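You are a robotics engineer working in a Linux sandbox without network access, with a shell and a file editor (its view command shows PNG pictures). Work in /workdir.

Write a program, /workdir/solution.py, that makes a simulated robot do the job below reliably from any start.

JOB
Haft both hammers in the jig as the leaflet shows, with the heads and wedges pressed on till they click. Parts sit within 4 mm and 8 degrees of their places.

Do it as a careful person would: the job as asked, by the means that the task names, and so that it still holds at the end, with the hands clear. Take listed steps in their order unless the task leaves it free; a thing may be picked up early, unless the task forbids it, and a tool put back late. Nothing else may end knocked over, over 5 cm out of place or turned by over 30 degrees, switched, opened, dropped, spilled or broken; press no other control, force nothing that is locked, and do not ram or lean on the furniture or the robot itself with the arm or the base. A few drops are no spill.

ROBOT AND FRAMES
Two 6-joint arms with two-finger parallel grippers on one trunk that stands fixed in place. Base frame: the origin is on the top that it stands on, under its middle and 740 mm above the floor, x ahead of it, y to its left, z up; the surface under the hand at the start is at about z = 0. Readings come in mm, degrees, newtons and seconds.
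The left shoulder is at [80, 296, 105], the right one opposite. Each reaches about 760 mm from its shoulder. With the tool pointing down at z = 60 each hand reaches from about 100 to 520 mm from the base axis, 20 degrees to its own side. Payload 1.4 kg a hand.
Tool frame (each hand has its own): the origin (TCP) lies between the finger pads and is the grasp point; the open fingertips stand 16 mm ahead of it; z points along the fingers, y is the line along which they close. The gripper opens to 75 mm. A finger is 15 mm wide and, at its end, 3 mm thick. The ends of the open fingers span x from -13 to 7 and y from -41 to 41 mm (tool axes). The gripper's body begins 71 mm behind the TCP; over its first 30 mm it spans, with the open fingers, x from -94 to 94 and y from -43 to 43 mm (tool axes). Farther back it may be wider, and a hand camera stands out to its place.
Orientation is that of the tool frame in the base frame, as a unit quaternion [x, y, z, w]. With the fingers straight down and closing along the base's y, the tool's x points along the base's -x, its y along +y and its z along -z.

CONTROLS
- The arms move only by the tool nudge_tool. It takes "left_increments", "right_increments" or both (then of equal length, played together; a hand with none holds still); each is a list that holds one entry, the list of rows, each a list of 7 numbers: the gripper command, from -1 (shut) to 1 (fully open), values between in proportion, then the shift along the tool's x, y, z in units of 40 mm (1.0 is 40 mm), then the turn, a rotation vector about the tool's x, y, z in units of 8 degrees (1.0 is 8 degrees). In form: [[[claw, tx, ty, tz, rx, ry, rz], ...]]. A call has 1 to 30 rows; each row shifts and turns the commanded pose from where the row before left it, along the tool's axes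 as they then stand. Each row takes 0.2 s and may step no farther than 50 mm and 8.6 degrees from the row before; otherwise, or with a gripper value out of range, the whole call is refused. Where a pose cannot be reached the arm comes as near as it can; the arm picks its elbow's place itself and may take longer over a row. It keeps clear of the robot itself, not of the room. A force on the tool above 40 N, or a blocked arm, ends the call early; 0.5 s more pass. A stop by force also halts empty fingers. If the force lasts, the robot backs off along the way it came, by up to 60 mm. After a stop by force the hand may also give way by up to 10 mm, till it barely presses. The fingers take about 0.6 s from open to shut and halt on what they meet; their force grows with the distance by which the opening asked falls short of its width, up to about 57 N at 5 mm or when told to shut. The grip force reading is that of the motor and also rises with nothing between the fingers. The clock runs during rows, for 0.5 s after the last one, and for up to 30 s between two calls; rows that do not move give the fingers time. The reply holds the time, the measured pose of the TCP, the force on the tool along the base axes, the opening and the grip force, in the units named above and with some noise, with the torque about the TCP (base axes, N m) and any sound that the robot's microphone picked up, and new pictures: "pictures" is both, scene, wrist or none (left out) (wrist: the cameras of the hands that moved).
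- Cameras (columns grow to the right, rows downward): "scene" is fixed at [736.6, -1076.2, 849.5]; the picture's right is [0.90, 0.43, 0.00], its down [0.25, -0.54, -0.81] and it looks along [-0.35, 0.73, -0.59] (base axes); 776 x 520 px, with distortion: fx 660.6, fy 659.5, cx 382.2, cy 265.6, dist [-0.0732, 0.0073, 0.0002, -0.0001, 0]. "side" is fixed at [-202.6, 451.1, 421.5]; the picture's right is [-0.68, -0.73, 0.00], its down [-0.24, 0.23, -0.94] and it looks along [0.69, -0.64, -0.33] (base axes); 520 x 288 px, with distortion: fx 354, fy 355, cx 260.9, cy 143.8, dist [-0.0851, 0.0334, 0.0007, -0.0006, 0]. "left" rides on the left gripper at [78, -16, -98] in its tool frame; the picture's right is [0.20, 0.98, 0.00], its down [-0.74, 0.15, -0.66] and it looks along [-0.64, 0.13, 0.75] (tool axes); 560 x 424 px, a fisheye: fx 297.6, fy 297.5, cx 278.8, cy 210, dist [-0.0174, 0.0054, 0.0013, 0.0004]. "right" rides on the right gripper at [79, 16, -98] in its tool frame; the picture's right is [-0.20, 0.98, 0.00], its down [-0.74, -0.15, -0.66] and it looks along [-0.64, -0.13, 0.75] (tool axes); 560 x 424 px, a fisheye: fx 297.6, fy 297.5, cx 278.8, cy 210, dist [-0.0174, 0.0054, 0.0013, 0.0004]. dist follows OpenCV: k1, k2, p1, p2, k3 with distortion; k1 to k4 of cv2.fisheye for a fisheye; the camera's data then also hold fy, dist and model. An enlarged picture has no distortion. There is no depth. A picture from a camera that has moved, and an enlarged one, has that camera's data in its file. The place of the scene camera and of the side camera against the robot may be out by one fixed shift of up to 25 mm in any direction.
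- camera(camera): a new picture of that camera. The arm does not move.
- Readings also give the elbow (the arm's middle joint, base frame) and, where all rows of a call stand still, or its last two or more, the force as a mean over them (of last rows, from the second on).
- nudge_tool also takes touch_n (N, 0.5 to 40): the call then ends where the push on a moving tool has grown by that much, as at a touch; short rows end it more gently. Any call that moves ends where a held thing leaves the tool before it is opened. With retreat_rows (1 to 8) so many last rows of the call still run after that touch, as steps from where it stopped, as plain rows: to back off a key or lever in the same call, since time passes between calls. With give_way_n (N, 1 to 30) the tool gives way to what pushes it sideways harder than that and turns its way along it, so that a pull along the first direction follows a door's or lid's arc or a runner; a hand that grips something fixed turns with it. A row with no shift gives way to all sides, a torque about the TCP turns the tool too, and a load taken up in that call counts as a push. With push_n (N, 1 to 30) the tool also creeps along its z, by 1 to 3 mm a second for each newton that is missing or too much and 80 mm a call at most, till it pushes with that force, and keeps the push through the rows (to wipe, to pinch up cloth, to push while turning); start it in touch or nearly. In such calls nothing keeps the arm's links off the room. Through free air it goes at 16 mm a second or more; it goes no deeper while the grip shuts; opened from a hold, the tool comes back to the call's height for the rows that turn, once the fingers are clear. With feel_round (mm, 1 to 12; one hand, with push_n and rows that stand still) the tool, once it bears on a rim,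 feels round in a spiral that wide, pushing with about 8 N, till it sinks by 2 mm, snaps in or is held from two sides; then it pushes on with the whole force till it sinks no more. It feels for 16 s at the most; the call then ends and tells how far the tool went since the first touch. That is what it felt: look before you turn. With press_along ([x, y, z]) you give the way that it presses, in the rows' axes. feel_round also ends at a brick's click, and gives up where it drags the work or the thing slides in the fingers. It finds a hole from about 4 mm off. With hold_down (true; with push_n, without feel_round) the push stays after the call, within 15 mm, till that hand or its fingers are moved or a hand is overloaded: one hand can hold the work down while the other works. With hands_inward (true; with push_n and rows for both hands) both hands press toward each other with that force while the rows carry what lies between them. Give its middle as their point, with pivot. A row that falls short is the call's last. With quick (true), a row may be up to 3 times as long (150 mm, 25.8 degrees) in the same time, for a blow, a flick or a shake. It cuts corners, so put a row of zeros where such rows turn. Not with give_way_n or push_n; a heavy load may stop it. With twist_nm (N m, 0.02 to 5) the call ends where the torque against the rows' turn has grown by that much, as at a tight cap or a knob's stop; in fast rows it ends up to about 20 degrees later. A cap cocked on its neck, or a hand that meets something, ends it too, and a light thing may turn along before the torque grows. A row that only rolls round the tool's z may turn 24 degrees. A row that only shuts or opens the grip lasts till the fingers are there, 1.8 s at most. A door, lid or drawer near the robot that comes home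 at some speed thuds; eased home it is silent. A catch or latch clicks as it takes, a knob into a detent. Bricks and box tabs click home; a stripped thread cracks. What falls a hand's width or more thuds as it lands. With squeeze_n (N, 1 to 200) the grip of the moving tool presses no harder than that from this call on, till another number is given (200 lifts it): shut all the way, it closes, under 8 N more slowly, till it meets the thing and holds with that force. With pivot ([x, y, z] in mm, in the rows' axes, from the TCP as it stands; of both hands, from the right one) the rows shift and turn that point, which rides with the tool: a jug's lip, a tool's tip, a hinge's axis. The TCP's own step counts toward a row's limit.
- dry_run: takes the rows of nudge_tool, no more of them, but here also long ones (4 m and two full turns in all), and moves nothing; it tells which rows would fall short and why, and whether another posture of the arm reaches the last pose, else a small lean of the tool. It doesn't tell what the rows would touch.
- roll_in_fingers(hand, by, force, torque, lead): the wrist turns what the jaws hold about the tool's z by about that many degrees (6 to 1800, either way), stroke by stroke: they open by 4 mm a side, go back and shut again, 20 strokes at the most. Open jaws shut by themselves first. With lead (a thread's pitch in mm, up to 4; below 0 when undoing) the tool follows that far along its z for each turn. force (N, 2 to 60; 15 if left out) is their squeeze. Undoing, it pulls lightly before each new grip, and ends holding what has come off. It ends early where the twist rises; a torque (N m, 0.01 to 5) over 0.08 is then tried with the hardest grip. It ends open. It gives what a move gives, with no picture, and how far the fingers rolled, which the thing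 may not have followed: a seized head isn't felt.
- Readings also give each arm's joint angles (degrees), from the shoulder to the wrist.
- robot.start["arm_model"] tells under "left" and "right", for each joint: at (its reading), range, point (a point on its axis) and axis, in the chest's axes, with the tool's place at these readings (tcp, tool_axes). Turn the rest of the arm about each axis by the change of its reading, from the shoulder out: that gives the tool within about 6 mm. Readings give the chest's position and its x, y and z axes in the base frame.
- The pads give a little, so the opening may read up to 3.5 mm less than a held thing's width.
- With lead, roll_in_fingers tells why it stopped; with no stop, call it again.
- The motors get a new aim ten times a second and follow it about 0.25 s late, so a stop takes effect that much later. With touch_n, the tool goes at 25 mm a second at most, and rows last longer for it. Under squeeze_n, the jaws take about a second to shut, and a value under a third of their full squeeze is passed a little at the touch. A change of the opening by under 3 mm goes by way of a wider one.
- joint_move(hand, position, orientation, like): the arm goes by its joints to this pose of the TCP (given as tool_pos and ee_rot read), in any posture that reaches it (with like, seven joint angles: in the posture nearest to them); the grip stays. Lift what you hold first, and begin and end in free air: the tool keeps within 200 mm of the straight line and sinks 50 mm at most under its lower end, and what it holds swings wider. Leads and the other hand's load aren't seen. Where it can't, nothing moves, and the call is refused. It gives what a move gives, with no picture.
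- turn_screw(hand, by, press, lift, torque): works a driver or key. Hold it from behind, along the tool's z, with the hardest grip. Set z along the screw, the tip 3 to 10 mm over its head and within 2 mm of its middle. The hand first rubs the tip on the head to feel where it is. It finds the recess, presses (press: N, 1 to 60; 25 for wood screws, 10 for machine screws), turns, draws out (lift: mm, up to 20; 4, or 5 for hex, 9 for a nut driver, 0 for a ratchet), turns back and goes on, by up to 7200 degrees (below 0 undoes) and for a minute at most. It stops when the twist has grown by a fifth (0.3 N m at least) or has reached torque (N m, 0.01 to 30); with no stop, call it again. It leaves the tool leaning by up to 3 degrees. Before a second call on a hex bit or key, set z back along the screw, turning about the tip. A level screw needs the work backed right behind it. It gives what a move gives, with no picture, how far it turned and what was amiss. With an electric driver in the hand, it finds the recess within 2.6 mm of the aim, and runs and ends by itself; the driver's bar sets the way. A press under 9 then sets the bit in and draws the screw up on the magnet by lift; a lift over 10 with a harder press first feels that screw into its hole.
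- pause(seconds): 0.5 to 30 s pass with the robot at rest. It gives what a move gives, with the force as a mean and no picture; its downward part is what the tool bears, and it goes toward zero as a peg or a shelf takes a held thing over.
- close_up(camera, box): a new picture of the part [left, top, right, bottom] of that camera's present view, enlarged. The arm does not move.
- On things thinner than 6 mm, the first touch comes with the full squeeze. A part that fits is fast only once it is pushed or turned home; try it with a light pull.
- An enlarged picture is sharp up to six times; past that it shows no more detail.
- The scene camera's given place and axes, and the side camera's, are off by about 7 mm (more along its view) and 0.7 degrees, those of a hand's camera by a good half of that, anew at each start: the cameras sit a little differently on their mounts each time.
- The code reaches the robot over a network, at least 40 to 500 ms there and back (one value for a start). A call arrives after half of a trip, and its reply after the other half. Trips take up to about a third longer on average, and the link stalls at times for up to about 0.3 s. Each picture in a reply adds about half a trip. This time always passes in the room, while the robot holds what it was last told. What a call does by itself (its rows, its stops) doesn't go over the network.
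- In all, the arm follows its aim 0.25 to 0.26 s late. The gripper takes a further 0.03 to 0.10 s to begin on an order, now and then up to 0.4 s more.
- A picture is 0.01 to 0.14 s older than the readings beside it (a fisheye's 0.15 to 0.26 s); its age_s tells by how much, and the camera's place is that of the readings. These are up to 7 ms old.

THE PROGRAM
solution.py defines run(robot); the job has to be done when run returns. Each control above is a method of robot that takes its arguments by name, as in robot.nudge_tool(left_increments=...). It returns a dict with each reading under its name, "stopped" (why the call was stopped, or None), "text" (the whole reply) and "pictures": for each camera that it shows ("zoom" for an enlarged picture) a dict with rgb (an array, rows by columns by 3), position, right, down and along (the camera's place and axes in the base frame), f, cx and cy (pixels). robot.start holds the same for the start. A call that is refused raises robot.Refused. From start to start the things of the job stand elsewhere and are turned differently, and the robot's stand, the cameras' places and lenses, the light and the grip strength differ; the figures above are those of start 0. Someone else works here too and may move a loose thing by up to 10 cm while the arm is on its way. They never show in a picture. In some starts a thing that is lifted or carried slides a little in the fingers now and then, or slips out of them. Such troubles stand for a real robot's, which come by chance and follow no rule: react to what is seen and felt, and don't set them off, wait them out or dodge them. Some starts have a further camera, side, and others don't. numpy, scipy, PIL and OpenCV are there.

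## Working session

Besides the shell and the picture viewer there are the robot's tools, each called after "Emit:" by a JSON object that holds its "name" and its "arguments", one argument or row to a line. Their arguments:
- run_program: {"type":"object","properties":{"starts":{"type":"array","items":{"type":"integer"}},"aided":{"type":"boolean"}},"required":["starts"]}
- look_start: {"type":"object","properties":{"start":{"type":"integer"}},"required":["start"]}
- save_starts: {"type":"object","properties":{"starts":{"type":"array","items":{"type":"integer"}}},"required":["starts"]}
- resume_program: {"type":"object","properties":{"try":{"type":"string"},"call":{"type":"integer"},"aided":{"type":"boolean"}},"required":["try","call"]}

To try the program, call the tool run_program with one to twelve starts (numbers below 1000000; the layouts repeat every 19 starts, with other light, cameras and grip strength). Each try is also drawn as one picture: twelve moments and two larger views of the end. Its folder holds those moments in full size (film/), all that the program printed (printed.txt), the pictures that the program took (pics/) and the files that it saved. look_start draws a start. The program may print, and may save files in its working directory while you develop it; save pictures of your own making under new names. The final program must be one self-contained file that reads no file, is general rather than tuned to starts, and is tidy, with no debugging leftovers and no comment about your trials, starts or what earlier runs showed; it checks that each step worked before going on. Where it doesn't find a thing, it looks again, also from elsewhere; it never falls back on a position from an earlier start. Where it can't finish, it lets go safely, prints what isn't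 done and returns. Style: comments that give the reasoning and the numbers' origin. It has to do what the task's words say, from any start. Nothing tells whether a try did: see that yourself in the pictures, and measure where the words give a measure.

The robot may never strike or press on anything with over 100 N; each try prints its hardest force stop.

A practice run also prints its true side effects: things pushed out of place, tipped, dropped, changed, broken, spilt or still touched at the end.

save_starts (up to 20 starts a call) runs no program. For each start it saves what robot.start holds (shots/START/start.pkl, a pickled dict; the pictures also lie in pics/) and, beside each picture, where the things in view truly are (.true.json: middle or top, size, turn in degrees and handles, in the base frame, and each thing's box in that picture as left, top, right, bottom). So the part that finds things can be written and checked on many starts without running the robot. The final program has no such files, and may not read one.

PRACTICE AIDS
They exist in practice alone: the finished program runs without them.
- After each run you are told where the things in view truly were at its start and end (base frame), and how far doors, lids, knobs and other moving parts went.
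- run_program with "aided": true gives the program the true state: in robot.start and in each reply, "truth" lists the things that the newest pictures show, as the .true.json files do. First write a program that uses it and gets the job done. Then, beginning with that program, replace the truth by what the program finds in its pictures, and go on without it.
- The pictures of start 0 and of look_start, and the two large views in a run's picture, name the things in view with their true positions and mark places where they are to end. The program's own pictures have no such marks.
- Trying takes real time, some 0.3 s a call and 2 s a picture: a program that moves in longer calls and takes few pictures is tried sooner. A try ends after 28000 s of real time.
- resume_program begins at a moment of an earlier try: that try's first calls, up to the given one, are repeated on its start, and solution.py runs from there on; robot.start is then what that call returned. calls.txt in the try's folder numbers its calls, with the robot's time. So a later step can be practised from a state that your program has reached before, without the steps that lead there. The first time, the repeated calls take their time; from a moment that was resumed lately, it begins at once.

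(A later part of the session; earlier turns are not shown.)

```bash
cd /workdir && cat src/50_arm* src/60_bench*
```

```text
# ---------------------------------------------------------------------------
# Moving an arm
# ---------------------------------------------------------------------------

class Trouble(Exception):
    """A step did not go as planned."""


class Lost(Trouble):
    """A thing is nowhere to be seen."""


class Arm(Kinematics):
    """An arm with soft, sticky joints. Poses here are true ones, as far as the joints'
    errors are known; joint angles are as the motors read them."""

    # From pressing on the table: each joint is a spring (N m per degree) between its
    # command and its reading, and it moves only when they differ by STICK degrees.
    SPRINGS = np.radians([80, 80, 80, 10, 10, 10])
    STICK = 0.42
    # From views of the jig in many postures: the arm's foot and its readings are off by
    # fixed amounts, and these by a little more that changes from posture to posture.
    FOOT = spread([7, 3.5, 1.5, 0.15, 0.15, 0.1])
    OFFSETS = spread([0.6, 0.6, 0.6, 2, 2, 3])
    PLAY = spread([0.1, 0.12, 0.12, 0.2, 0.2, 0.2])

    def __init__(self, bench, hand):
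        super().__init__(hand)
        self.bench, self.hand, self.belief = bench, hand, bench.belief
        belief = self.belief
        belief.set((hand, "foot"), pose(self.foot), self.FOOT)
        belief.set((hand, "offsets"), None, self.OFFSETS)
        belief.set((hand, "play"), None, self.PLAY)
        self.q = None
        self.read(bench.robot.start)
        self.command, self.goal = self.forward(self.q), self.q      # the commanded pose; the angles meant by it
        self.lead, self.trim = np.zeros(6), np.zeros(6)
        self.opening, self.held = 75.0, None
        self.shy = 0.0      # mm by which it keeps farther from itself, once the robot has found it too near

    def read(self, reply):
        turned_to = Rotation.from_quat(reply[self.hand + "_ee_rot"]).as_matrix()
        self.is_at(self.inverse(pose(reply[self.hand + "_tool_pos"], turned_to))[0])
        self.width, self.posture = reply[self.hand + "_gripper_width"], list(reply[self.hand + "_joint angles"])

    def is_at(self, q):
        if self.q is not None:
            self.belief.fade((self.hand, "play"), np.exp(-0.01 - norm(q - self.q) / 40), self.PLAY)
        self.q = q

    def errors(self):
        return self.belief[self.hand, "offsets"] + self.belief[self.hand, "play"]

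    def stand(self):
        return self.belief[self.hand, "foot"] @ shift(*-self.foot)

    def tool(self, q=None):
        return self.stand() @ self.forward((self.q if q is None else q) + self.errors())

    def solve(self, T):
        """The readings at which the tool truly is at T, and the room to their limits."""
        q, room = self.inverse(inv(self.stand()) @ T)
        q = q - self.errors()
        return q, min(room + 2, (q - self.LOW).min(), (self.HIGH - q).min())

    def strain(self, q, force, point):
        """How far the commands must lie beyond the joints for a point of the tool
        to push with a force (base axes)."""
        rates = self.rates(q, apply(self.forward(q), point))[:3]
        return np.degrees(rates).T @ force / 1000 / self.SPRINGS

    def might(self, q, way, point):
        """The hardest push along a way, in newtons. The robot takes an arm for blocked when a
        joint trails its command by 19 degrees or the tool by 120 mm, and it stops at 40 N."""
        def allowed(aim):
            return (np.abs(aim - q).max() < 18 and norm(gap(self.forward(q), self.forward(aim))[:3]) < 112
                    and np.minimum(aim - self.LOW, self.HIGH - aim).min() > 2)

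        rate = self.strain(q, unit(way), point)
        return next((force for force in range(32, 0, -1) if allowed(q + force * rate)), 0)

    def aim(self, q, force=(0, 0, 0), point=(0, 0, 0)):
        """The joint commands that hold the arm and its load at q while it pushes with a force."""
        aim = q + self.trim + self.STICK * self.lead + self.strain(q, force, point)
        if self.held:
            aim = aim + self.strain(q, WEIGHTS[self.held] * UP, apply(self.belief[self.held], SHAPES[self.held].middle))
        return np.clip(aim, self.LOW + 1.5, self.HIGH - 1.5)

    def send(self, aims, pace):
        """Leads the commanded pose through joint commands, by pace mm a row at most."""
        rows, q = [], self.inverse(self.command)[0]
        for aim in aims:
            for count in itertools.count(1):
                poses = [self.command] + [self.forward(q + (aim - q) * (k + 1) / count) for k in range(count)]
                steps = np.array([gap(A, B) for A, B in zip(poses, poses[1:])])
                if norm(steps[:, :3]).max() <= pace and norm(steps[:, 3:]).max() <= min(8, pace / 2):
                    break
            rows += [[self.opening / 37.5 - 1, *(s / [40, 40, 40, 8, 8, 8]).tolist()] for s in steps]
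            q, self.command = aim, poses[-1]
        for first in range(0, len(rows), 30):
            reply = self.bench.call("nudge_tool", **{self.hand + "_increments": [rows[first:first + 30]]})
            self.read(reply)
            trouble = reply["stopped"]
            if "out of reach" in reply["text"]:
                trouble, self.shy = "a pose was out of reach", min(self.shy + 3, 12)
            if self.held and self.width < 1.2:      # the thinnest thing, a wedge, reads over 2 mm
                trouble = f"the {self.held} slipped out"
                self.unload()
            if trouble:
                self.take_stock()
                raise Trouble(f"{self.hand} arm: {trouble}")

    def unload(self):
        """From now on the held thing stays where it is."""
        if self.held:
            self.bench.put(self.held, lambda: self.bench.place(self.held), 0.0)
        self.held = None

    def take_stock(self):
        """Rows only tell changes. This sets the command outright, to where the arm is."""
        self.goal, self.lead, self.command = self.q, np.zeros(6), self.forward(self.q)
        T = self.forward(self.aim(self.q))
        with contextlib.suppress(Trouble):
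            self.read(self.bench.call("joint_move", hand=self.hand, position=T[:3, 3].tolist(), like=self.posture,
                                      orientation=Rotation.from_matrix(T[:3, :3]).as_quat().tolist()))
            self.command = T

    def follow(self, path, pace=40.0, force=(0, 0, 0), point=(0, 0, 0), rest=0):
        """Goes through joint angles. Each command leads its joint by what friction takes."""
        aims = []
        for q in path:
            self.lead = np.clip(self.lead + (q - self.goal) / 0.15, -1, 1)
            self.goal = q
            aims.append(self.aim(q, force, point))
        self.send(aims + aims[-1:] * rest, pace)

    def straight(self, T, pace=15.0, **options):
        """Goes to a pose along a straight line."""
        start = self.tool(self.goal)
        way = gap(start, T)
        count = int(max(norm(way[:3]) / (0.7 * pace), norm(way[3:]) / 5)) + 1
        solved = [self.solve(start @ step(way * (k + 1) / count)) for k in range(count)]
        if min(room for _, room in solved) < 0:
            raise Trouble(f"the {self.hand} arm cannot reach there")
        self.follow([q for q, _ in solved], pace, **options)

    def settle(self, T, point=(0, 0, 0), within=(1, 1, 1.5, 1, 1, 1), tries=6):
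        """Brings a point of the tool to its place at the pose T, within so many mm and degrees
        (base axes). A joint lands only within 0.17 degrees of its aim, so of all sets
        of joints the one is moved that leaves the least error, this scatter included."""
        for attempt in range(tries + 1):
            now = self.tool()
            miss = np.r_[apply(T, point) - apply(now, point), rotvec(T @ inv(now))] / within
            if norm(miss[:2]) < 1 and np.abs(miss).max() < 1 or attempt == tries:
                return attempt < tries
            rates, best = self.rates(self.q, apply(self.forward(self.q), point)) / np.c_[list(within)], (np.inf, None)
            for moved in list(itertools.product((0, 1), repeat=6))[1:]:
                dq = np.linalg.lstsq(rates * moved, miss, rcond=None)[0] * moved
                left = norm(miss - rates @ dq) ** 2 + (0.17 * norm(rates.T)) ** 2 @ moved
                best = min(best, (left, dq), key=lambda pair: pair[0])
            self.goal, self.lead = self.q, np.sign(best[1]) * (np.abs(best[1]) > 0.02)
            self.follow([self.q + best[1]], 15)
            self.trim = np.clip(self.trim + 0.6 * np.abs(self.lead) * (self.goal - self.q), -1.2, 1.2)

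    def plumb(self, q, point):
        """The turn of one joint that lowers a point of the tool by 1 mm, most nearly
        straight down. While one joint turns, friction keeps the others where they are."""
        rates = self.rates(q, apply(self.forward(q), point))[:3]
        joint = min((1, 2, 3), key=lambda j: np.hypot(norm(rates[:2, j]), 0.5) / abs(rates[2, j]))
        return -np.eye(6)[joint] / rates[2, joint]

    def grip(self, opening):
        self.opening, self.trim = opening, np.zeros(6)
        self.send([self.inverse(self.command)[0]] * 3, 40)


# ---------------------------------------------------------------------------
# The things on the bench, and keeping clear of them
# ---------------------------------------------------------------------------

def beads(start, end, radius, count):
    return np.c_[np.linspace(start, end, count), np.full(count, radius)]


class Balls:
    """Spheres (x, y, z, radius) that stand for an arm."""

    dark = False

    def __init__(self, balls):
        self.balls = balls

    def hides(self, eye, points, grow=0.0):
        rays, to = points - eye, self.balls[:, :3] - eye
        t = np.clip(rays @ to.T / (norm(rays) ** 2)[:, None], 0, 1)
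        return (norm(t[..., None] * rays[:, None] - to) < self.balls[:, 3] + grow).any(1)


def moved(T, balls):
    return np.c_[apply(T, balls[:, :3]), balls[:, 3]]


def far(a, b):
    """About the most that any part of an arm moves between two postures, in mm."""
    return norm((a - b) * [7, 7, 6, 4.5, 3, 2.5])


def apart(a, b):
    return (norm(a[:, None, :3] - b[:, :3]) - a[:, None, 3] - b[:, 3]).min()


# The arm's links at HOME, link by link, from pictures; the sizes of its base and of the
# plate under that are what the controller keeps the hand away from.
PLATE = beads((0, -90, 20), (0, 90, 20), 48, 7)
LINKS = [np.array([[0, 0, 20, 47], [0, 0, 50, 47], [20, 0, 105, 51.0]]),
         beads((20, 0, 160), (20, 0, 369), 38, 6),
         beads((70, 0, 425), (265, 0, 429), 38, 6),
         np.array([[265, 0, 385, 38], [315, 0, 355, 42.0]]),
         np.array([[265, 0, 355, 38.0]])]
POLE = beads((0, 0, 20), (0, 0, 320), 48, 7)
FOLDED = np.array([20, -40, 110, 78, 90, 0.0])      # hand drawn in and high, looking at the table


def hand_balls(side, opening):
    """The fingertips, and the rest of the hand with its camera, in the tool's frame."""
    rows = [(14, 5, -5, 2, 3), (7, 5, -11, 2.2, 3), (-1, 4, -17, 2.8, 3), (-11, 3, -24, 3.8, 4),
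            (-22, 1, -32, 6, 4), (-35, -1, -43, 9, 4), (-48, -3, -60, 11, 4), (-62, -6, -86, 13.5, 5)]
    fingers = [beads((x0, s * (opening / 2 + r), z), (x1, s * (opening / 2 + r), z), r, n)
               for z, x0, x1, r, n in rows for s in (1, -1)]
    body = [beads((-6, y, -85), (-86, y, -85), 14, 4) for y in (-31, 0, 31)]
    body += [beads((-44, 0, -115), (-44, 0, -140), 32, 2), [[-85, 0, -107, 22]],
             beads((5, 3 * side, -116), (60, 13 * side, -108), 8, 4), [[80, 16 * side, -100, 20]]]
    return np.vstack(fingers[:8]), np.vstack(fingers[8:] + body)


class Bench:
    """The arms, and the things that have been found."""

    def __init__(self, robot):
        self.robot, self.belief, self.things = robot, Belief(), []
        self.arms = [Arm(self, hand) for hand in ("left", "right")]
        self.racked = {hammer.wedge for hammer in HAMMERS}
        self.listen_for, self.clicked = None, set()
        self.site = None        # where the jig stood at first, which tells where the leaflet is

    def call(self, control, **arguments):
        """Calls the robot. A click that it hears is put down to the part being fitted."""
        try:
            reply = getattr(self.robot, control)(**arguments)
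        except self.robot.Refused as refusal:
            raise Trouble(f"{control} was refused: {refusal}") from refusal
        if re.search("heard.*(snap|click)", reply["text"]):
            self.clicked.add(self.listen_for)
        return reply

    def put(self, name, value, error):
        self.belief.set(name, value, error)
        if name not in self.things:
            self.things.append(name)

    def place(self, name):
        """A thing's pose. A held thing's unknown is its pose in the hand."""
        for arm in self.arms:
            if arm.held == name:
                return arm.tool() @ self.belief[name]
        return self.belief[name]

    def forget(self, names):
        self.things = [name for name in self.things if name not in names]

    def pocket(self, name):
        return self.place("rack") @ shift(HAMMER_OF[name].slot, 0, RACK_FLOOR)

    def place_wedges(self, names=None):
        for name in names or sorted(self.racked):
            self.put(name, lambda: self.pocket(name), spread([0.4, 0.4, 0.2, 1.5, 1.5, 2]))

    def ground(self, points):
        """The height of what a small thing would lie on at some points: table, jig or rack."""
        height = np.zeros(len(points))
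        for name in {"jig", "rack"} & set(self.things):
            local = apply(inv(self.place(name)), points)[:, :2]
            for low, high in SHAPES[name].boxes:
                height = np.maximum(height, high[2] * ((low[:2] < local) & (local < high[:2])).all(1))
        return height

    def links(self, arm, q):
        links = arm.stand() @ np.array(arm.links(q + arm.errors()))
        return [moved(L, balls) for L, balls in zip(links, LINKS)], links[5] @ arm.TOOL

    def balls(self, arm, q=None):
        links, tool = self.links(arm, arm.q if q is None else q)
        return np.vstack(links + [moved(tool, b) for b in hand_balls(arm.sign, arm.width)])

    def to_leaflet(self, points):
        """How far points are in front of the leaflet and the wall on which it leans. Its foot is
        155 mm behind the jig's middle, it slopes back by 35 degrees, and the wall is at 345 mm."""
        if self.site is None:
            return np.full(len(points), np.inf)
        _, y, z = apply(inv(self.site), points).T
        return np.minimum((155 - y) * 0.82 + z * 0.57, 345 - y)

    def travel(self, arm, goal, pace=45.0):
        """Goes to joint angles by a clear way: a wide one at a good pace, a narrow one slowly."""
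        if far(arm.goal, goal) < 1:
            return
        space = Space(self, arm)
        path = space.route(arm.goal, goal, 22)
        if not path:
            path, pace = space.route(arm.goal, goal, 9), pace / 2
        if not path:
            raise Trouble(f"no clear way for the {arm.hand} arm")
        legs = []
        for a, b in zip(path, path[1:]):        # each leg starts and ends gently, for the wrist's sake
            count = int(far(a, b) / pace) + 2
            legs += [a + (b - a) * (0.4 * s + 0.6 * np.sin(s * np.pi / 2) ** 2) for s in np.arange(1, count + 1) / count]
        arm.trim = np.zeros(6)
        arm.follow(legs, 48, rest=2)


class Space:
    """How much room one arm has, with the things and the other arm where they are now.
    The fingertips and the load may come as near as they like to the things in touching,
    which may also name the table."""

    def __init__(self, bench, arm, touching=(), opening=None, load=None, without=()):
        self.bench, self.arm, self.touches_table = bench, arm, "table" in touching
        self.tips, self.hand = hand_balls(arm.sign, max(arm.opening, arm.width) if opening is None else opening)
        self.load = np.zeros((0, 4))
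        name, T = load or (arm.held, arm.held and bench.belief[arm.held])
        if name:
            low, high = SHAPES[name].corners.min(0), SHAPES[name].corners.max(0)
            half = np.eye(3)[np.argmax(high - low)] * np.max(high - low) / 2
            radius = np.sort(high - low)[1] * 0.6
            ends = (low + high) / 2 + np.outer([-1, 1], half - unit(half) * radius * 0.7)
            self.load = moved(T, beads(*ends, radius, int(2 * norm(half) / radius) + 1))
        boxes = [(inv(bench.place(other) @ shift(*box.mean(0))), (box[1] - box[0]) / 2, other in touching)
                 for other in bench.things if other not in (name, arm.held, *without) for box in SHAPES[other].boxes]
        self.frames = np.array([box[0] for box in boxes]).reshape(-1, 4, 4)
        self.halves = np.array([box[1] for box in boxes]).reshape(-1, 1, 3)
        self.touched = np.array([box[2] for box in boxes], bool)
        other, = (other for other in bench.arms if other is not arm)
        self.others = np.vstack([POLE, bench.balls(other), moved(shift(*other.foot), PLATE)])
        self.plate = moved(bench.belief[arm.hand, "foot"], PLATE)

    def clearance(self, q):
        links, tool = self.bench.links(self.arm, q)
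        near, hand = moved(tool, np.vstack([self.tips, self.load])), moved(tool, self.hand)
        balls = np.vstack([near, hand, *links[2:], links[1][2:]])
        local = balls[:, :3] @ self.frames[:, :3, :3].transpose(0, 2, 1) + self.frames[:, None, :3, 3]
        gaps = norm(np.maximum(np.abs(local) - self.halves, 0)) - balls[:, 3]
        gaps[self.touched, :len(near)] = np.inf
        own = np.vstack([self.plate, *links[:2], links[2][:4]])
        return min(gaps.min(initial=np.inf),
                   (balls[:, 2] - balls[:, 3])[len(near) * self.touches_table:].min(),
                   (self.bench.to_leaflet(balls[:, :3]) - balls[:, 3])[len(self.tips) * self.touches_table:].min(),
                   apart(balls[len(self.tips) - 4:], self.others) - 15 - self.arm.shy,
                   2 * (apart(np.vstack([near[len(self.tips) - 4:], hand]), own) - 3 - self.arm.shy))

    def slack(self, poses, gap_needed=5.0):
        """What the worst of some tool poses has to spare, in mm or in degrees of a joint."""
        solved = [self.arm.solve(T) for T in poses]
        least = min(room - 4 for _, room in solved)
        return least if least < 0 else min(least, *[self.clearance(q) - gap_needed for q, _ in solved])

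    def route(self, start, goal, margin):
        """Postures that lead from start to goal with a margin to everything, which may shrink
        toward an end that has less. Two trees grow from the ends toward postures drawn at
        random and toward each other; the way on which they meet is then pulled straight."""
        arm, random = self.arm, np.random.default_rng(0)
        ends = [(q, self.clearance(q)) for q in (start, goal)]

        def reach(a, b):      # the clear part of the line from a to b
            line = list(np.linspace(a, b, int(far(a, b) / 15) + 2))
            return list(itertools.takewhile(lambda q: self.clearance(q) >= min(
                margin, *[room - 2 + margin / 150 * far(q, end) for end, room in ends]), line[1:])), len(line) - 1

        def grow(tree, q):
            way = min(tree, key=lambda way: far(way[-1], q))
            steps, needed = reach(way[-1], q)
            tree.extend(way + [steps[k]] for k in range(len(steps) - 1, 0, -5))
            return way + steps[-1:], len(steps) == needed

        def straightened(path):
            line = [q for a, b in zip(path, path[1:]) for q in np.linspace(a, b, int(far(a, b) / 80) + 2)[1:]]
            out = path[:1]
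            while line:
                last = next((k for k in range(len(line) - 1, 0, -1) if grow([[out[-1]]], line[k])[1]), 0)
                out, line = out + [line[last]], line[last + 1:]
            return out

        trees, paths = [[[start]], [[goal]]], []
        if grow(trees[0], goal)[1]:
            return [start, goal]
        for k in range(400):
            q = start + (goal - start) * random.uniform(-0.1, 1.1)
            q[1:] += (FOLDED - q)[1:] * np.clip(random.uniform(-1, 1.3), 0, 1)     # there is most room drawn in
            q += random.standard_normal(6) * random.uniform(5, 35)
            q = np.clip(q, arm.LOW + [6, 6, 20, 6, 12, 6], arm.HIGH - [6, 6, 6, 6, 12, 6])
            if np.abs(arm.inverse(arm.forward(q))[0] - q).max() > 1:      # the robot would take another posture
                continue
            first, _ = grow(trees[k % 2], q)
            second, met = grow(trees[1 - k % 2], first[-1])
            if met:
                paths.append(straightened(straightened(first + second[-2::-1])[::-1])[::1 if k % 2 else -1])
            if len(paths) == 3 or paths and k > 60:
                return min(paths, key=lambda way: sum(map(far, way, way[1:])) + 100 * len(way))
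        return None
```

```bash
cd /workdir && cat src/80_job*
```

```text
# ---------------------------------------------------------------------------
# Finding, taking and laying down
# ---------------------------------------------------------------------------

FORWARD = turn(z=90) @ LEVEL        # a level tool that points along y, closing along x
GAPE = 22.0     # by how much the jaws open wider than what they are to take
HOVER = 40.0    # from how far off a grasp is begun


def hover(name):
    """A wedge needs less, and there is little room for the hand's camera behind the rack."""
    return 22.0 if "wedge" in name else HOVER


def best_of(options, slack):
    """Of (cost, option) pairs, the best one that is possible: each mm or degree by which
    slack(option) falls short of 10 adds one to its cost."""
    best, least = None, np.inf
    for cost, option in sorted(options, key=lambda pair: pair[0]):
        if cost >= least:
            break
        spare = slack(option)
        if spare >= 0 and cost + max(10 - spare, 0) < least:
            best, least = option, cost + max(10 - spare, 0)
    return best


def raised(T, by):
    return shift(z=by) @ T


def tip_at(T, tilt=0.0):
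    """The tool pose with the fingertips' leading corner at T, the tool pitched about it."""
    return T @ turn(y=tilt) @ shift(6 * np.sign(tilt), 0, -16)


def around(point, size):
    return point + size * np.array(list(itertools.product((-0.7, 0.7), (-0.7, 0.7), (-1, 1))))


def squared(name, T):
    """A thing's pose T in the tool's frame, once the jaws have centred it and turned it true."""
    axis, long = np.argmax(np.abs(T[1, :3])), np.argmax(np.ptp(SHAPES[name].corners, axis=0))
    normal = T[:3, axis] * np.sign(T[1, axis])
    twist = unit(np.cross(normal, (0, 1, 0))) * angle_between(normal, np.array([0, 1.0, 0]))
    x, y, z = apply(T, np.where(np.arange(3) == long, inv(T)[:3, 3], SHAPES[name].middle))
    return shift(x, 0, z) @ turn(*twist) @ shift(-x, -y, -z) @ T


class Hands:
    """One arm works; the other one, the helper, lends its camera."""

    def __init__(self, robot):
        self.bench = bench = Bench(robot)
        self.belief = bench.belief
        self.cameras = {arm: Camera(bench, arm.hand, arm) for arm in bench.arms}
        self.scene, self.scene_is_true = Camera(bench, "scene"), False
        self.main = bench.arms[0]
        self.work_with(self.main)

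    def work_with(self, arm):
        self.arm, self.helper = sorted(self.bench.arms, key=lambda other: other is not arm)
        self.eye, self.side_eye = self.cameras[self.arm], self.cameras[self.helper]

    def go(self, arm, T):
        q, room = arm.solve(T)
        if room < 0:
            raise Trouble(f"the {arm.hand} arm cannot reach there")
        self.bench.travel(arm, q)

    def look_at(self, camera, target, azimuth=0, elevation=50, distance=250, roll=0, past=()):
        """Takes a hand's camera to about such a view of a point, clear of the things named
        in past. The azimuth counts from the line from the arm's foot."""
        arm, space = camera.arm, Space(self.bench, camera.arm)
        azimuth += heading(target - arm.foot)

        def slack(view):
            T = camera.aimed(target, *view)
            for name in past:
                back = inv(self.bench.place(name))
                if SHAPES[name].hides(apply(back @ T, camera.mount[:3, 3]), apply(back, [target]), 14).any():
                    return -1
            return space.slack([T], 25)

        view = best_of([(abs(a) / 3 + abs(e) / 3 + abs(d) / 12 + abs(r) / 6,
                         (azimuth + a, elevation + e, distance + d, roll + r))
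                        for a in (0, -10, 10, -20, 20, -32, 32, -45, 45) for e in (0, -12, 12, -24, 24)
                        for d in (0, -45, 50, 110, 190) for r in (0, -35, 35)], slack)
        if view:
            self.go(arm, camera.aimed(target, *view))
        return bool(view)

    def watch(self, names, point, size, cameras=None):
        """Looks closely at the things around a point, and returns those seen. It takes two
        views to tell depth, so the scene camera stands in for a hand's that misses something.
        What is held may have slid along the pads."""
        seen, whole = set(), 0
        for camera in cameras or [self.eye, self.side_eye] + [self.scene] * self.scene_is_true:
            if whole < 2 and camera.faces(point):
                camera.shoot(around(point, size))
                found = {name for name in names if camera.see(
                    name, [spread([5, 0.3, 5, 3, 6, 0.7], self.belief[name])] * (name == self.arm.held))}
                seen, whole = seen | found, whole + ({names[0], names[-1]} <= found)
        return seen

    def spot_jig(self):
        """With both hands drawn in, clear of everything, looks about for the jig."""
        for swing, arm in itertools.product((FOLDED[0], 50, -10, 75, -35), self.bench.arms):
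            arm.follow([np.r_[swing, FOLDED[1:]]], rest=2)
            if self.cameras[arm].find(["jig"]) or self.scene.find(["jig"]):
                return
        raise Lost("the jig was not found")

    def find_jig(self):
        """The arm nearer to the jig is the main one. Views of the jig then tell where the scene
        camera truly is and, from several postures, the joints' errors."""
        bench = self.bench
        for arm, camera in self.cameras.items():        # back first: the leaflet may be close ahead
            arm.follow([np.r_[arm.q[0], -15, 100, 75, 90, 0], np.r_[arm.q[0], FOLDED[1:]], FOLDED], rest=2)
            camera.shoot()
            camera.see_fingers()
        self.spot_jig()
        bench.site = bench.place("jig")
        middle = apply(bench.site, (0, 0, 40))
        self.main = min(bench.arms, key=lambda arm: norm(arm.foot - middle))
        self.work_with(self.main)
        self.scene.shoot(around(middle, 200))
        self.scene_is_true = bool(self.scene.see("jig", least=0.7))
        views = [(self.eye, view) for view in ((0, 50, 280, 0), (-25, 45, 260, -70), (25, 45, 260, 70), (0, 22, 260, 0))]
        views += [(self.side_eye, view) for view in ((0, 40, 330, 50), (0, 30, 330, -40))]
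        for camera, view in views:
            if self.look_at(camera, middle, *view):
                camera.shoot()
                camera.see("jig")
        bench.site = bench.place("jig")

    def find(self, wanted, lost_at=None):
        """Sweeps the table till the wanted things are found: where one was lost, around
        the jig, then all that the arms can reach. The scene camera follows each sweep."""
        bench, fallen = self.bench, lost_at is not None
        bench.forget(wanted)

        def missing():
            return [name for name in wanted if name not in bench.things]

        def rings(centre, radii, angles):
            return [centre + apply(turn(z=angle), (r, 0, 0)) for r in radii for angle in angles]

        by_jig = apply(bench.site, [(0, -130, 0), (220, -20, 0), (-220, -20, 0), (330, -60, 0), (-330, -60, 0), (0, -220, 0),
                                    (-250, -170, 0), (250, -170, 0), (320, 90, 0), (-320, 90, 0), (0, 100, 0)])
        sweeps = [(self.eye, 55, [lost_at * [1, 1, 0]])] if fallen else []
        sweeps += [(self.eye, 55, by_jig), (self.side_eye, 50, by_jig)]
        sweeps += [(camera, 55, rings(camera.arm.foot, (450, 240), range(-80, 81, 40))) for camera in (self.eye, self.side_eye)]
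        sweeps += [(self.eye, 35, by_jig)]
        for camera, elevation, targets in sweeps:
            bench.travel(self.helper if camera is self.eye else self.arm, FOLDED)
            for target in targets:
                if missing() and self.look_at(camera, target, 0, elevation, 320):
                    camera.find(missing(), fallen)
            if missing() and self.scene_is_true:
                self.scene.find(missing(), fallen)
            if not missing():
                return
        raise Lost(f"not found: {', '.join(missing())}")

    def room_to_take(self, name, width):
        """A function that tells the slack for a grasp of the thing at some pose."""
        space = Space(self.bench, self.arm, ["table"] + ["rack"] * ("wedge" in name), width + GAPE, without=[name])
        return lambda T: space.slack([T, raised(T, hover(name))])

    def confirm(self, name):
        """Checks that a thing still is where it was, since someone else works here too."""
        before = self.bench.place(name)
        self.eye.shoot(apply(before, SHAPES[name].corners))
        wider = [on_table(name, before, 4, 4)]
        if name in STROKES and name not in self.bench.racked:
            wider.append(on_table(name, before, 8, 6) + self.eye.leaning(name, before) / 4)
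        if not self.eye.see(name, wider, 0.7):
            raise Trouble(f"the {name} is not where it was")

    def seize(self, name, grasp, width, away=UP):
        """Grips a thing. grasp is the tool's pose in the thing's frame; the hand comes from away."""
        bench, arm = self.bench, self.arm

        def off(by):
            return shift(*by * away) @ bench.place(name) @ grasp

        arm.opening = width + GAPE
        self.go(arm, off(hover(name)))
        for thing in ["rack"] * (name in bench.racked) + [name]:
            self.confirm(thing)
        arm.straight(off(hover(name) - 10))
        arm.straight(off(1), 10)
        arm.settle(off(0), (0, 0, 12), (1.5, 1.5, 1.2, 1.5, 1.5, 1.5), 4)
        if norm(gap(off(0), arm.tool())[:3]) > 5:
            raise Trouble(f"something is in the way of the fingers at the {name}")
        in_hand = squared(name, inv(arm.tool()) @ bench.place(name))
        arm.grip(0)
        if not max(width - 5, 1.2) < arm.width < width + 2:     # the pads give by up to 3.5 mm
            arm.grip(width + GAPE)
            raise Trouble(f"the jaws did not close on the {name}")
        arm.held = name
        bench.racked.discard(name)
        # An oval shaft rolls between the pads by up to 10 degrees.
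        bench.put(name, in_hand, spread([1.5, 0.2, 1.5, 1.5, 2, 0.7], in_hand) + spread([0] * 5 + [7 * ("shaft" in name)]))

    def take(self, name, grasp, width):
        self.seize(name, grasp, width)
        self.arm.straight(raised(self.arm.tool(self.arm.goal), hover(name)), 10, rest=2)
        self.look_in_hand()

    def look_in_hand(self):
        name = self.arm.held
        self.watch([name], apply(self.bench.place(name), SHAPES[name].middle), SHAPES[name].radius, [self.eye])

    def let_go(self, gape=GAPE):
        arm = self.arm
        arm.unload()
        arm.opening = min(arm.width + 1.5 + gape, 75)
        arm.follow([arm.q], rest=3)

    def lay_down(self, where, gape=GAPE):
        """Lets go of the held thing at a pose on the table, or as near as the fingertips allow."""
        arm, name = self.arm, self.arm.held
        self.go(arm, raised(where @ inv(self.belief[name]), HOVER))
        self.look_in_hand()
        T = where @ inv(self.belief[name])
        T = raised(T, max(0, 2 - apply(T, [(x, y * arm.width, 16) for x in (-6, 6) for y in (-0.5, 0.5)])[:, 2].min()))
        arm.straight(raised(T, 4), 10)
        arm.settle(T, apply(self.belief[name], SHAPES[name].middle), (3, 3, 1, 2, 2, 2), 3)
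        self.let_go(gape)

    def free_spots(self, near):
        """Poses on the table within easy reach, at a cost that grows with the way from a point."""
        foot, from_jig = self.main.foot, inv(self.bench.site)
        points = [foot + apply(turn(z=a), (r, 0, 0)) for r in (230, 270, 310, 350, 400) for a in range(-80, 81, 10)]
        return [(norm(p - near) / 60 + abs(norm(p - foot) - 310) / 30, shift(*p) @ turn(z=yaw))
                for p in points if p[0] > 130 and abs(p[1]) < 560 and apply(from_jig, p)[1] < 70
                for yaw in range(0, 360, 30)]

    def put_aside(self):
        """Lays the held thing on any free spot, any way up that the hand can manage."""
        arm, name = self.arm, self.arm.held
        space, to_tool = Space(self.bench, arm, ["table"], arm.width + GAPE), inv(self.belief[name])
        ways = [(abs(pitch) / 3 + bool(roll), on_floor(SHAPES[name], turn(y=pitch) @ turn(x=roll) @ lying_poses(name)[0]))
                for roll in (0, 90, 180, 270) for pitch in (0, -15, 15, -30, 30)]
        options = [(cost + more, spot @ way) for cost, spot in self.free_spots(arm.tool()[:3, 3]) for more, way in ways]
        where = best_of(options, lambda T: space.slack([T @ to_tool, raised(T @ to_tool, HOVER)], 8))
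        if where is None:
            raise Trouble(f"there is no room to lay the {name} down")
        self.lay_down(where)

    def move(self, name, grasps, width, then, roll=0.0):
        """Takes a thing by the best of some grasps, with the other arm if the main one can't,
        and lays it on a free spot where then(its pose) leaves slack. With roll it is set
        on an edge, from which it topples onto its side."""
        bench, solid, lying = self.bench, SHAPES[name], self.bench.place(name)
        release = rest = lying_poses(name)[-1]
        gape, leave = GAPE, np.eye(4)
        if roll:
            release, rest = on_floor(solid, turn(x=-roll)), shift(y=15) @ on_floor(solid, turn(x=-90))
            gape, leave = 1.5, shift(z=-HOVER)
        spots = self.free_spots(lying[:3, 3])

        def plan(grasps):
            to_take = self.room_to_take(name, width)
            for _ in range(6):
                grasp = best_of(grasps, lambda grasp: to_take(lying @ grasp))
                if grasp is None:
                    return None
                grasps = [pair for pair in grasps if norm(gap(pair[1], grasp)[3:]) > 12]
                in_hand = squared(name, inv(grasp))
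                space = Space(bench, self.arm, ["table"], width + gape, (name, in_hand))

                def slack(spot):
                    T = spot @ release @ inv(in_hand)
                    room = space.slack([T, T @ leave, raised(T, HOVER)], 8)
                    return room if room < 0 else min(room, then(spot @ rest))

                spot = best_of(spots, slack)
                if spot is not None:
                    return grasp, spot

        way = plan(grasps)
        if not way:
            self.work_with(self.helper)
            bench.travel(self.helper, FOLDED)
            way = plan(grasps)
        if not way:
            raise Trouble(f"neither arm can move the {name}")
        self.take(name, way[0], width)
        self.lay_down(way[1] @ release, gape)
        self.arm.straight(self.arm.tool() @ leave if roll else raised(self.arm.tool(), HOVER), 6)
        bench.put(name, way[1] @ rest, on_table(name, way[1] @ rest, 4, 4))
        self.work_with(self.main)
        bench.travel(self.helper, FOLDED)

    def slide_rack(self, spots, then=lambda T: 10):
        """Moves the rack, just clear of the table, to the best of some spots that leaves slack."""
        bench, arm, start = self.bench, self.arm, self.bench.place("rack")
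        bench.forget(bench.racked)
        to_take = self.room_to_take("rack", 40)
        grasps = [(abs(tilt) / 10, turn(z=yaw) @ tip_at(shift(z=5) @ DOWN, tilt)) for yaw in (0, 180) for tilt in (0, -20, 20)]
        grasps = [(cost, grasp) for cost, grasp in grasps if to_take(start @ grasp) >= 0]

        def slack(option):
            spot, grasp = option
            room = to_take(spot @ grasp)
            room = room if room < 0 else min(room, then(spot))
            if room < 0:
                return room
            way = [between(start @ grasp, spot @ grasp, share) for share in np.linspace(0.2, 1, 9)]
            return min(room, Space(bench, arm, ["table"], 40, ("rack", inv(grasp))).slack(way) + 5)

        option = best_of([(cost + more, (spot, grasp)) for cost, spot in spots for more, grasp in grasps], slack)
        try:
            if option is None:
                raise Trouble("there is no better place for the rack")
            spot, grasp = option
            self.seize("rack", grasp, 40)
            for T in (raised(start, 6), raised(spot, 6), raised(spot, 2)):
                arm.straight(T @ inv(self.belief["rack"]))
            arm.settle(spot @ inv(self.belief["rack"]), (0, 0, 12), (2, 2, 1, 2, 2, 2), 3)
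            self.let_go()
            arm.straight(raised(arm.tool(), HOVER))
            bench.put("rack", spot, on_table("rack", spot, 3, 3))
            self.confirm("rack")
        finally:
            bench.place_wedges()
```

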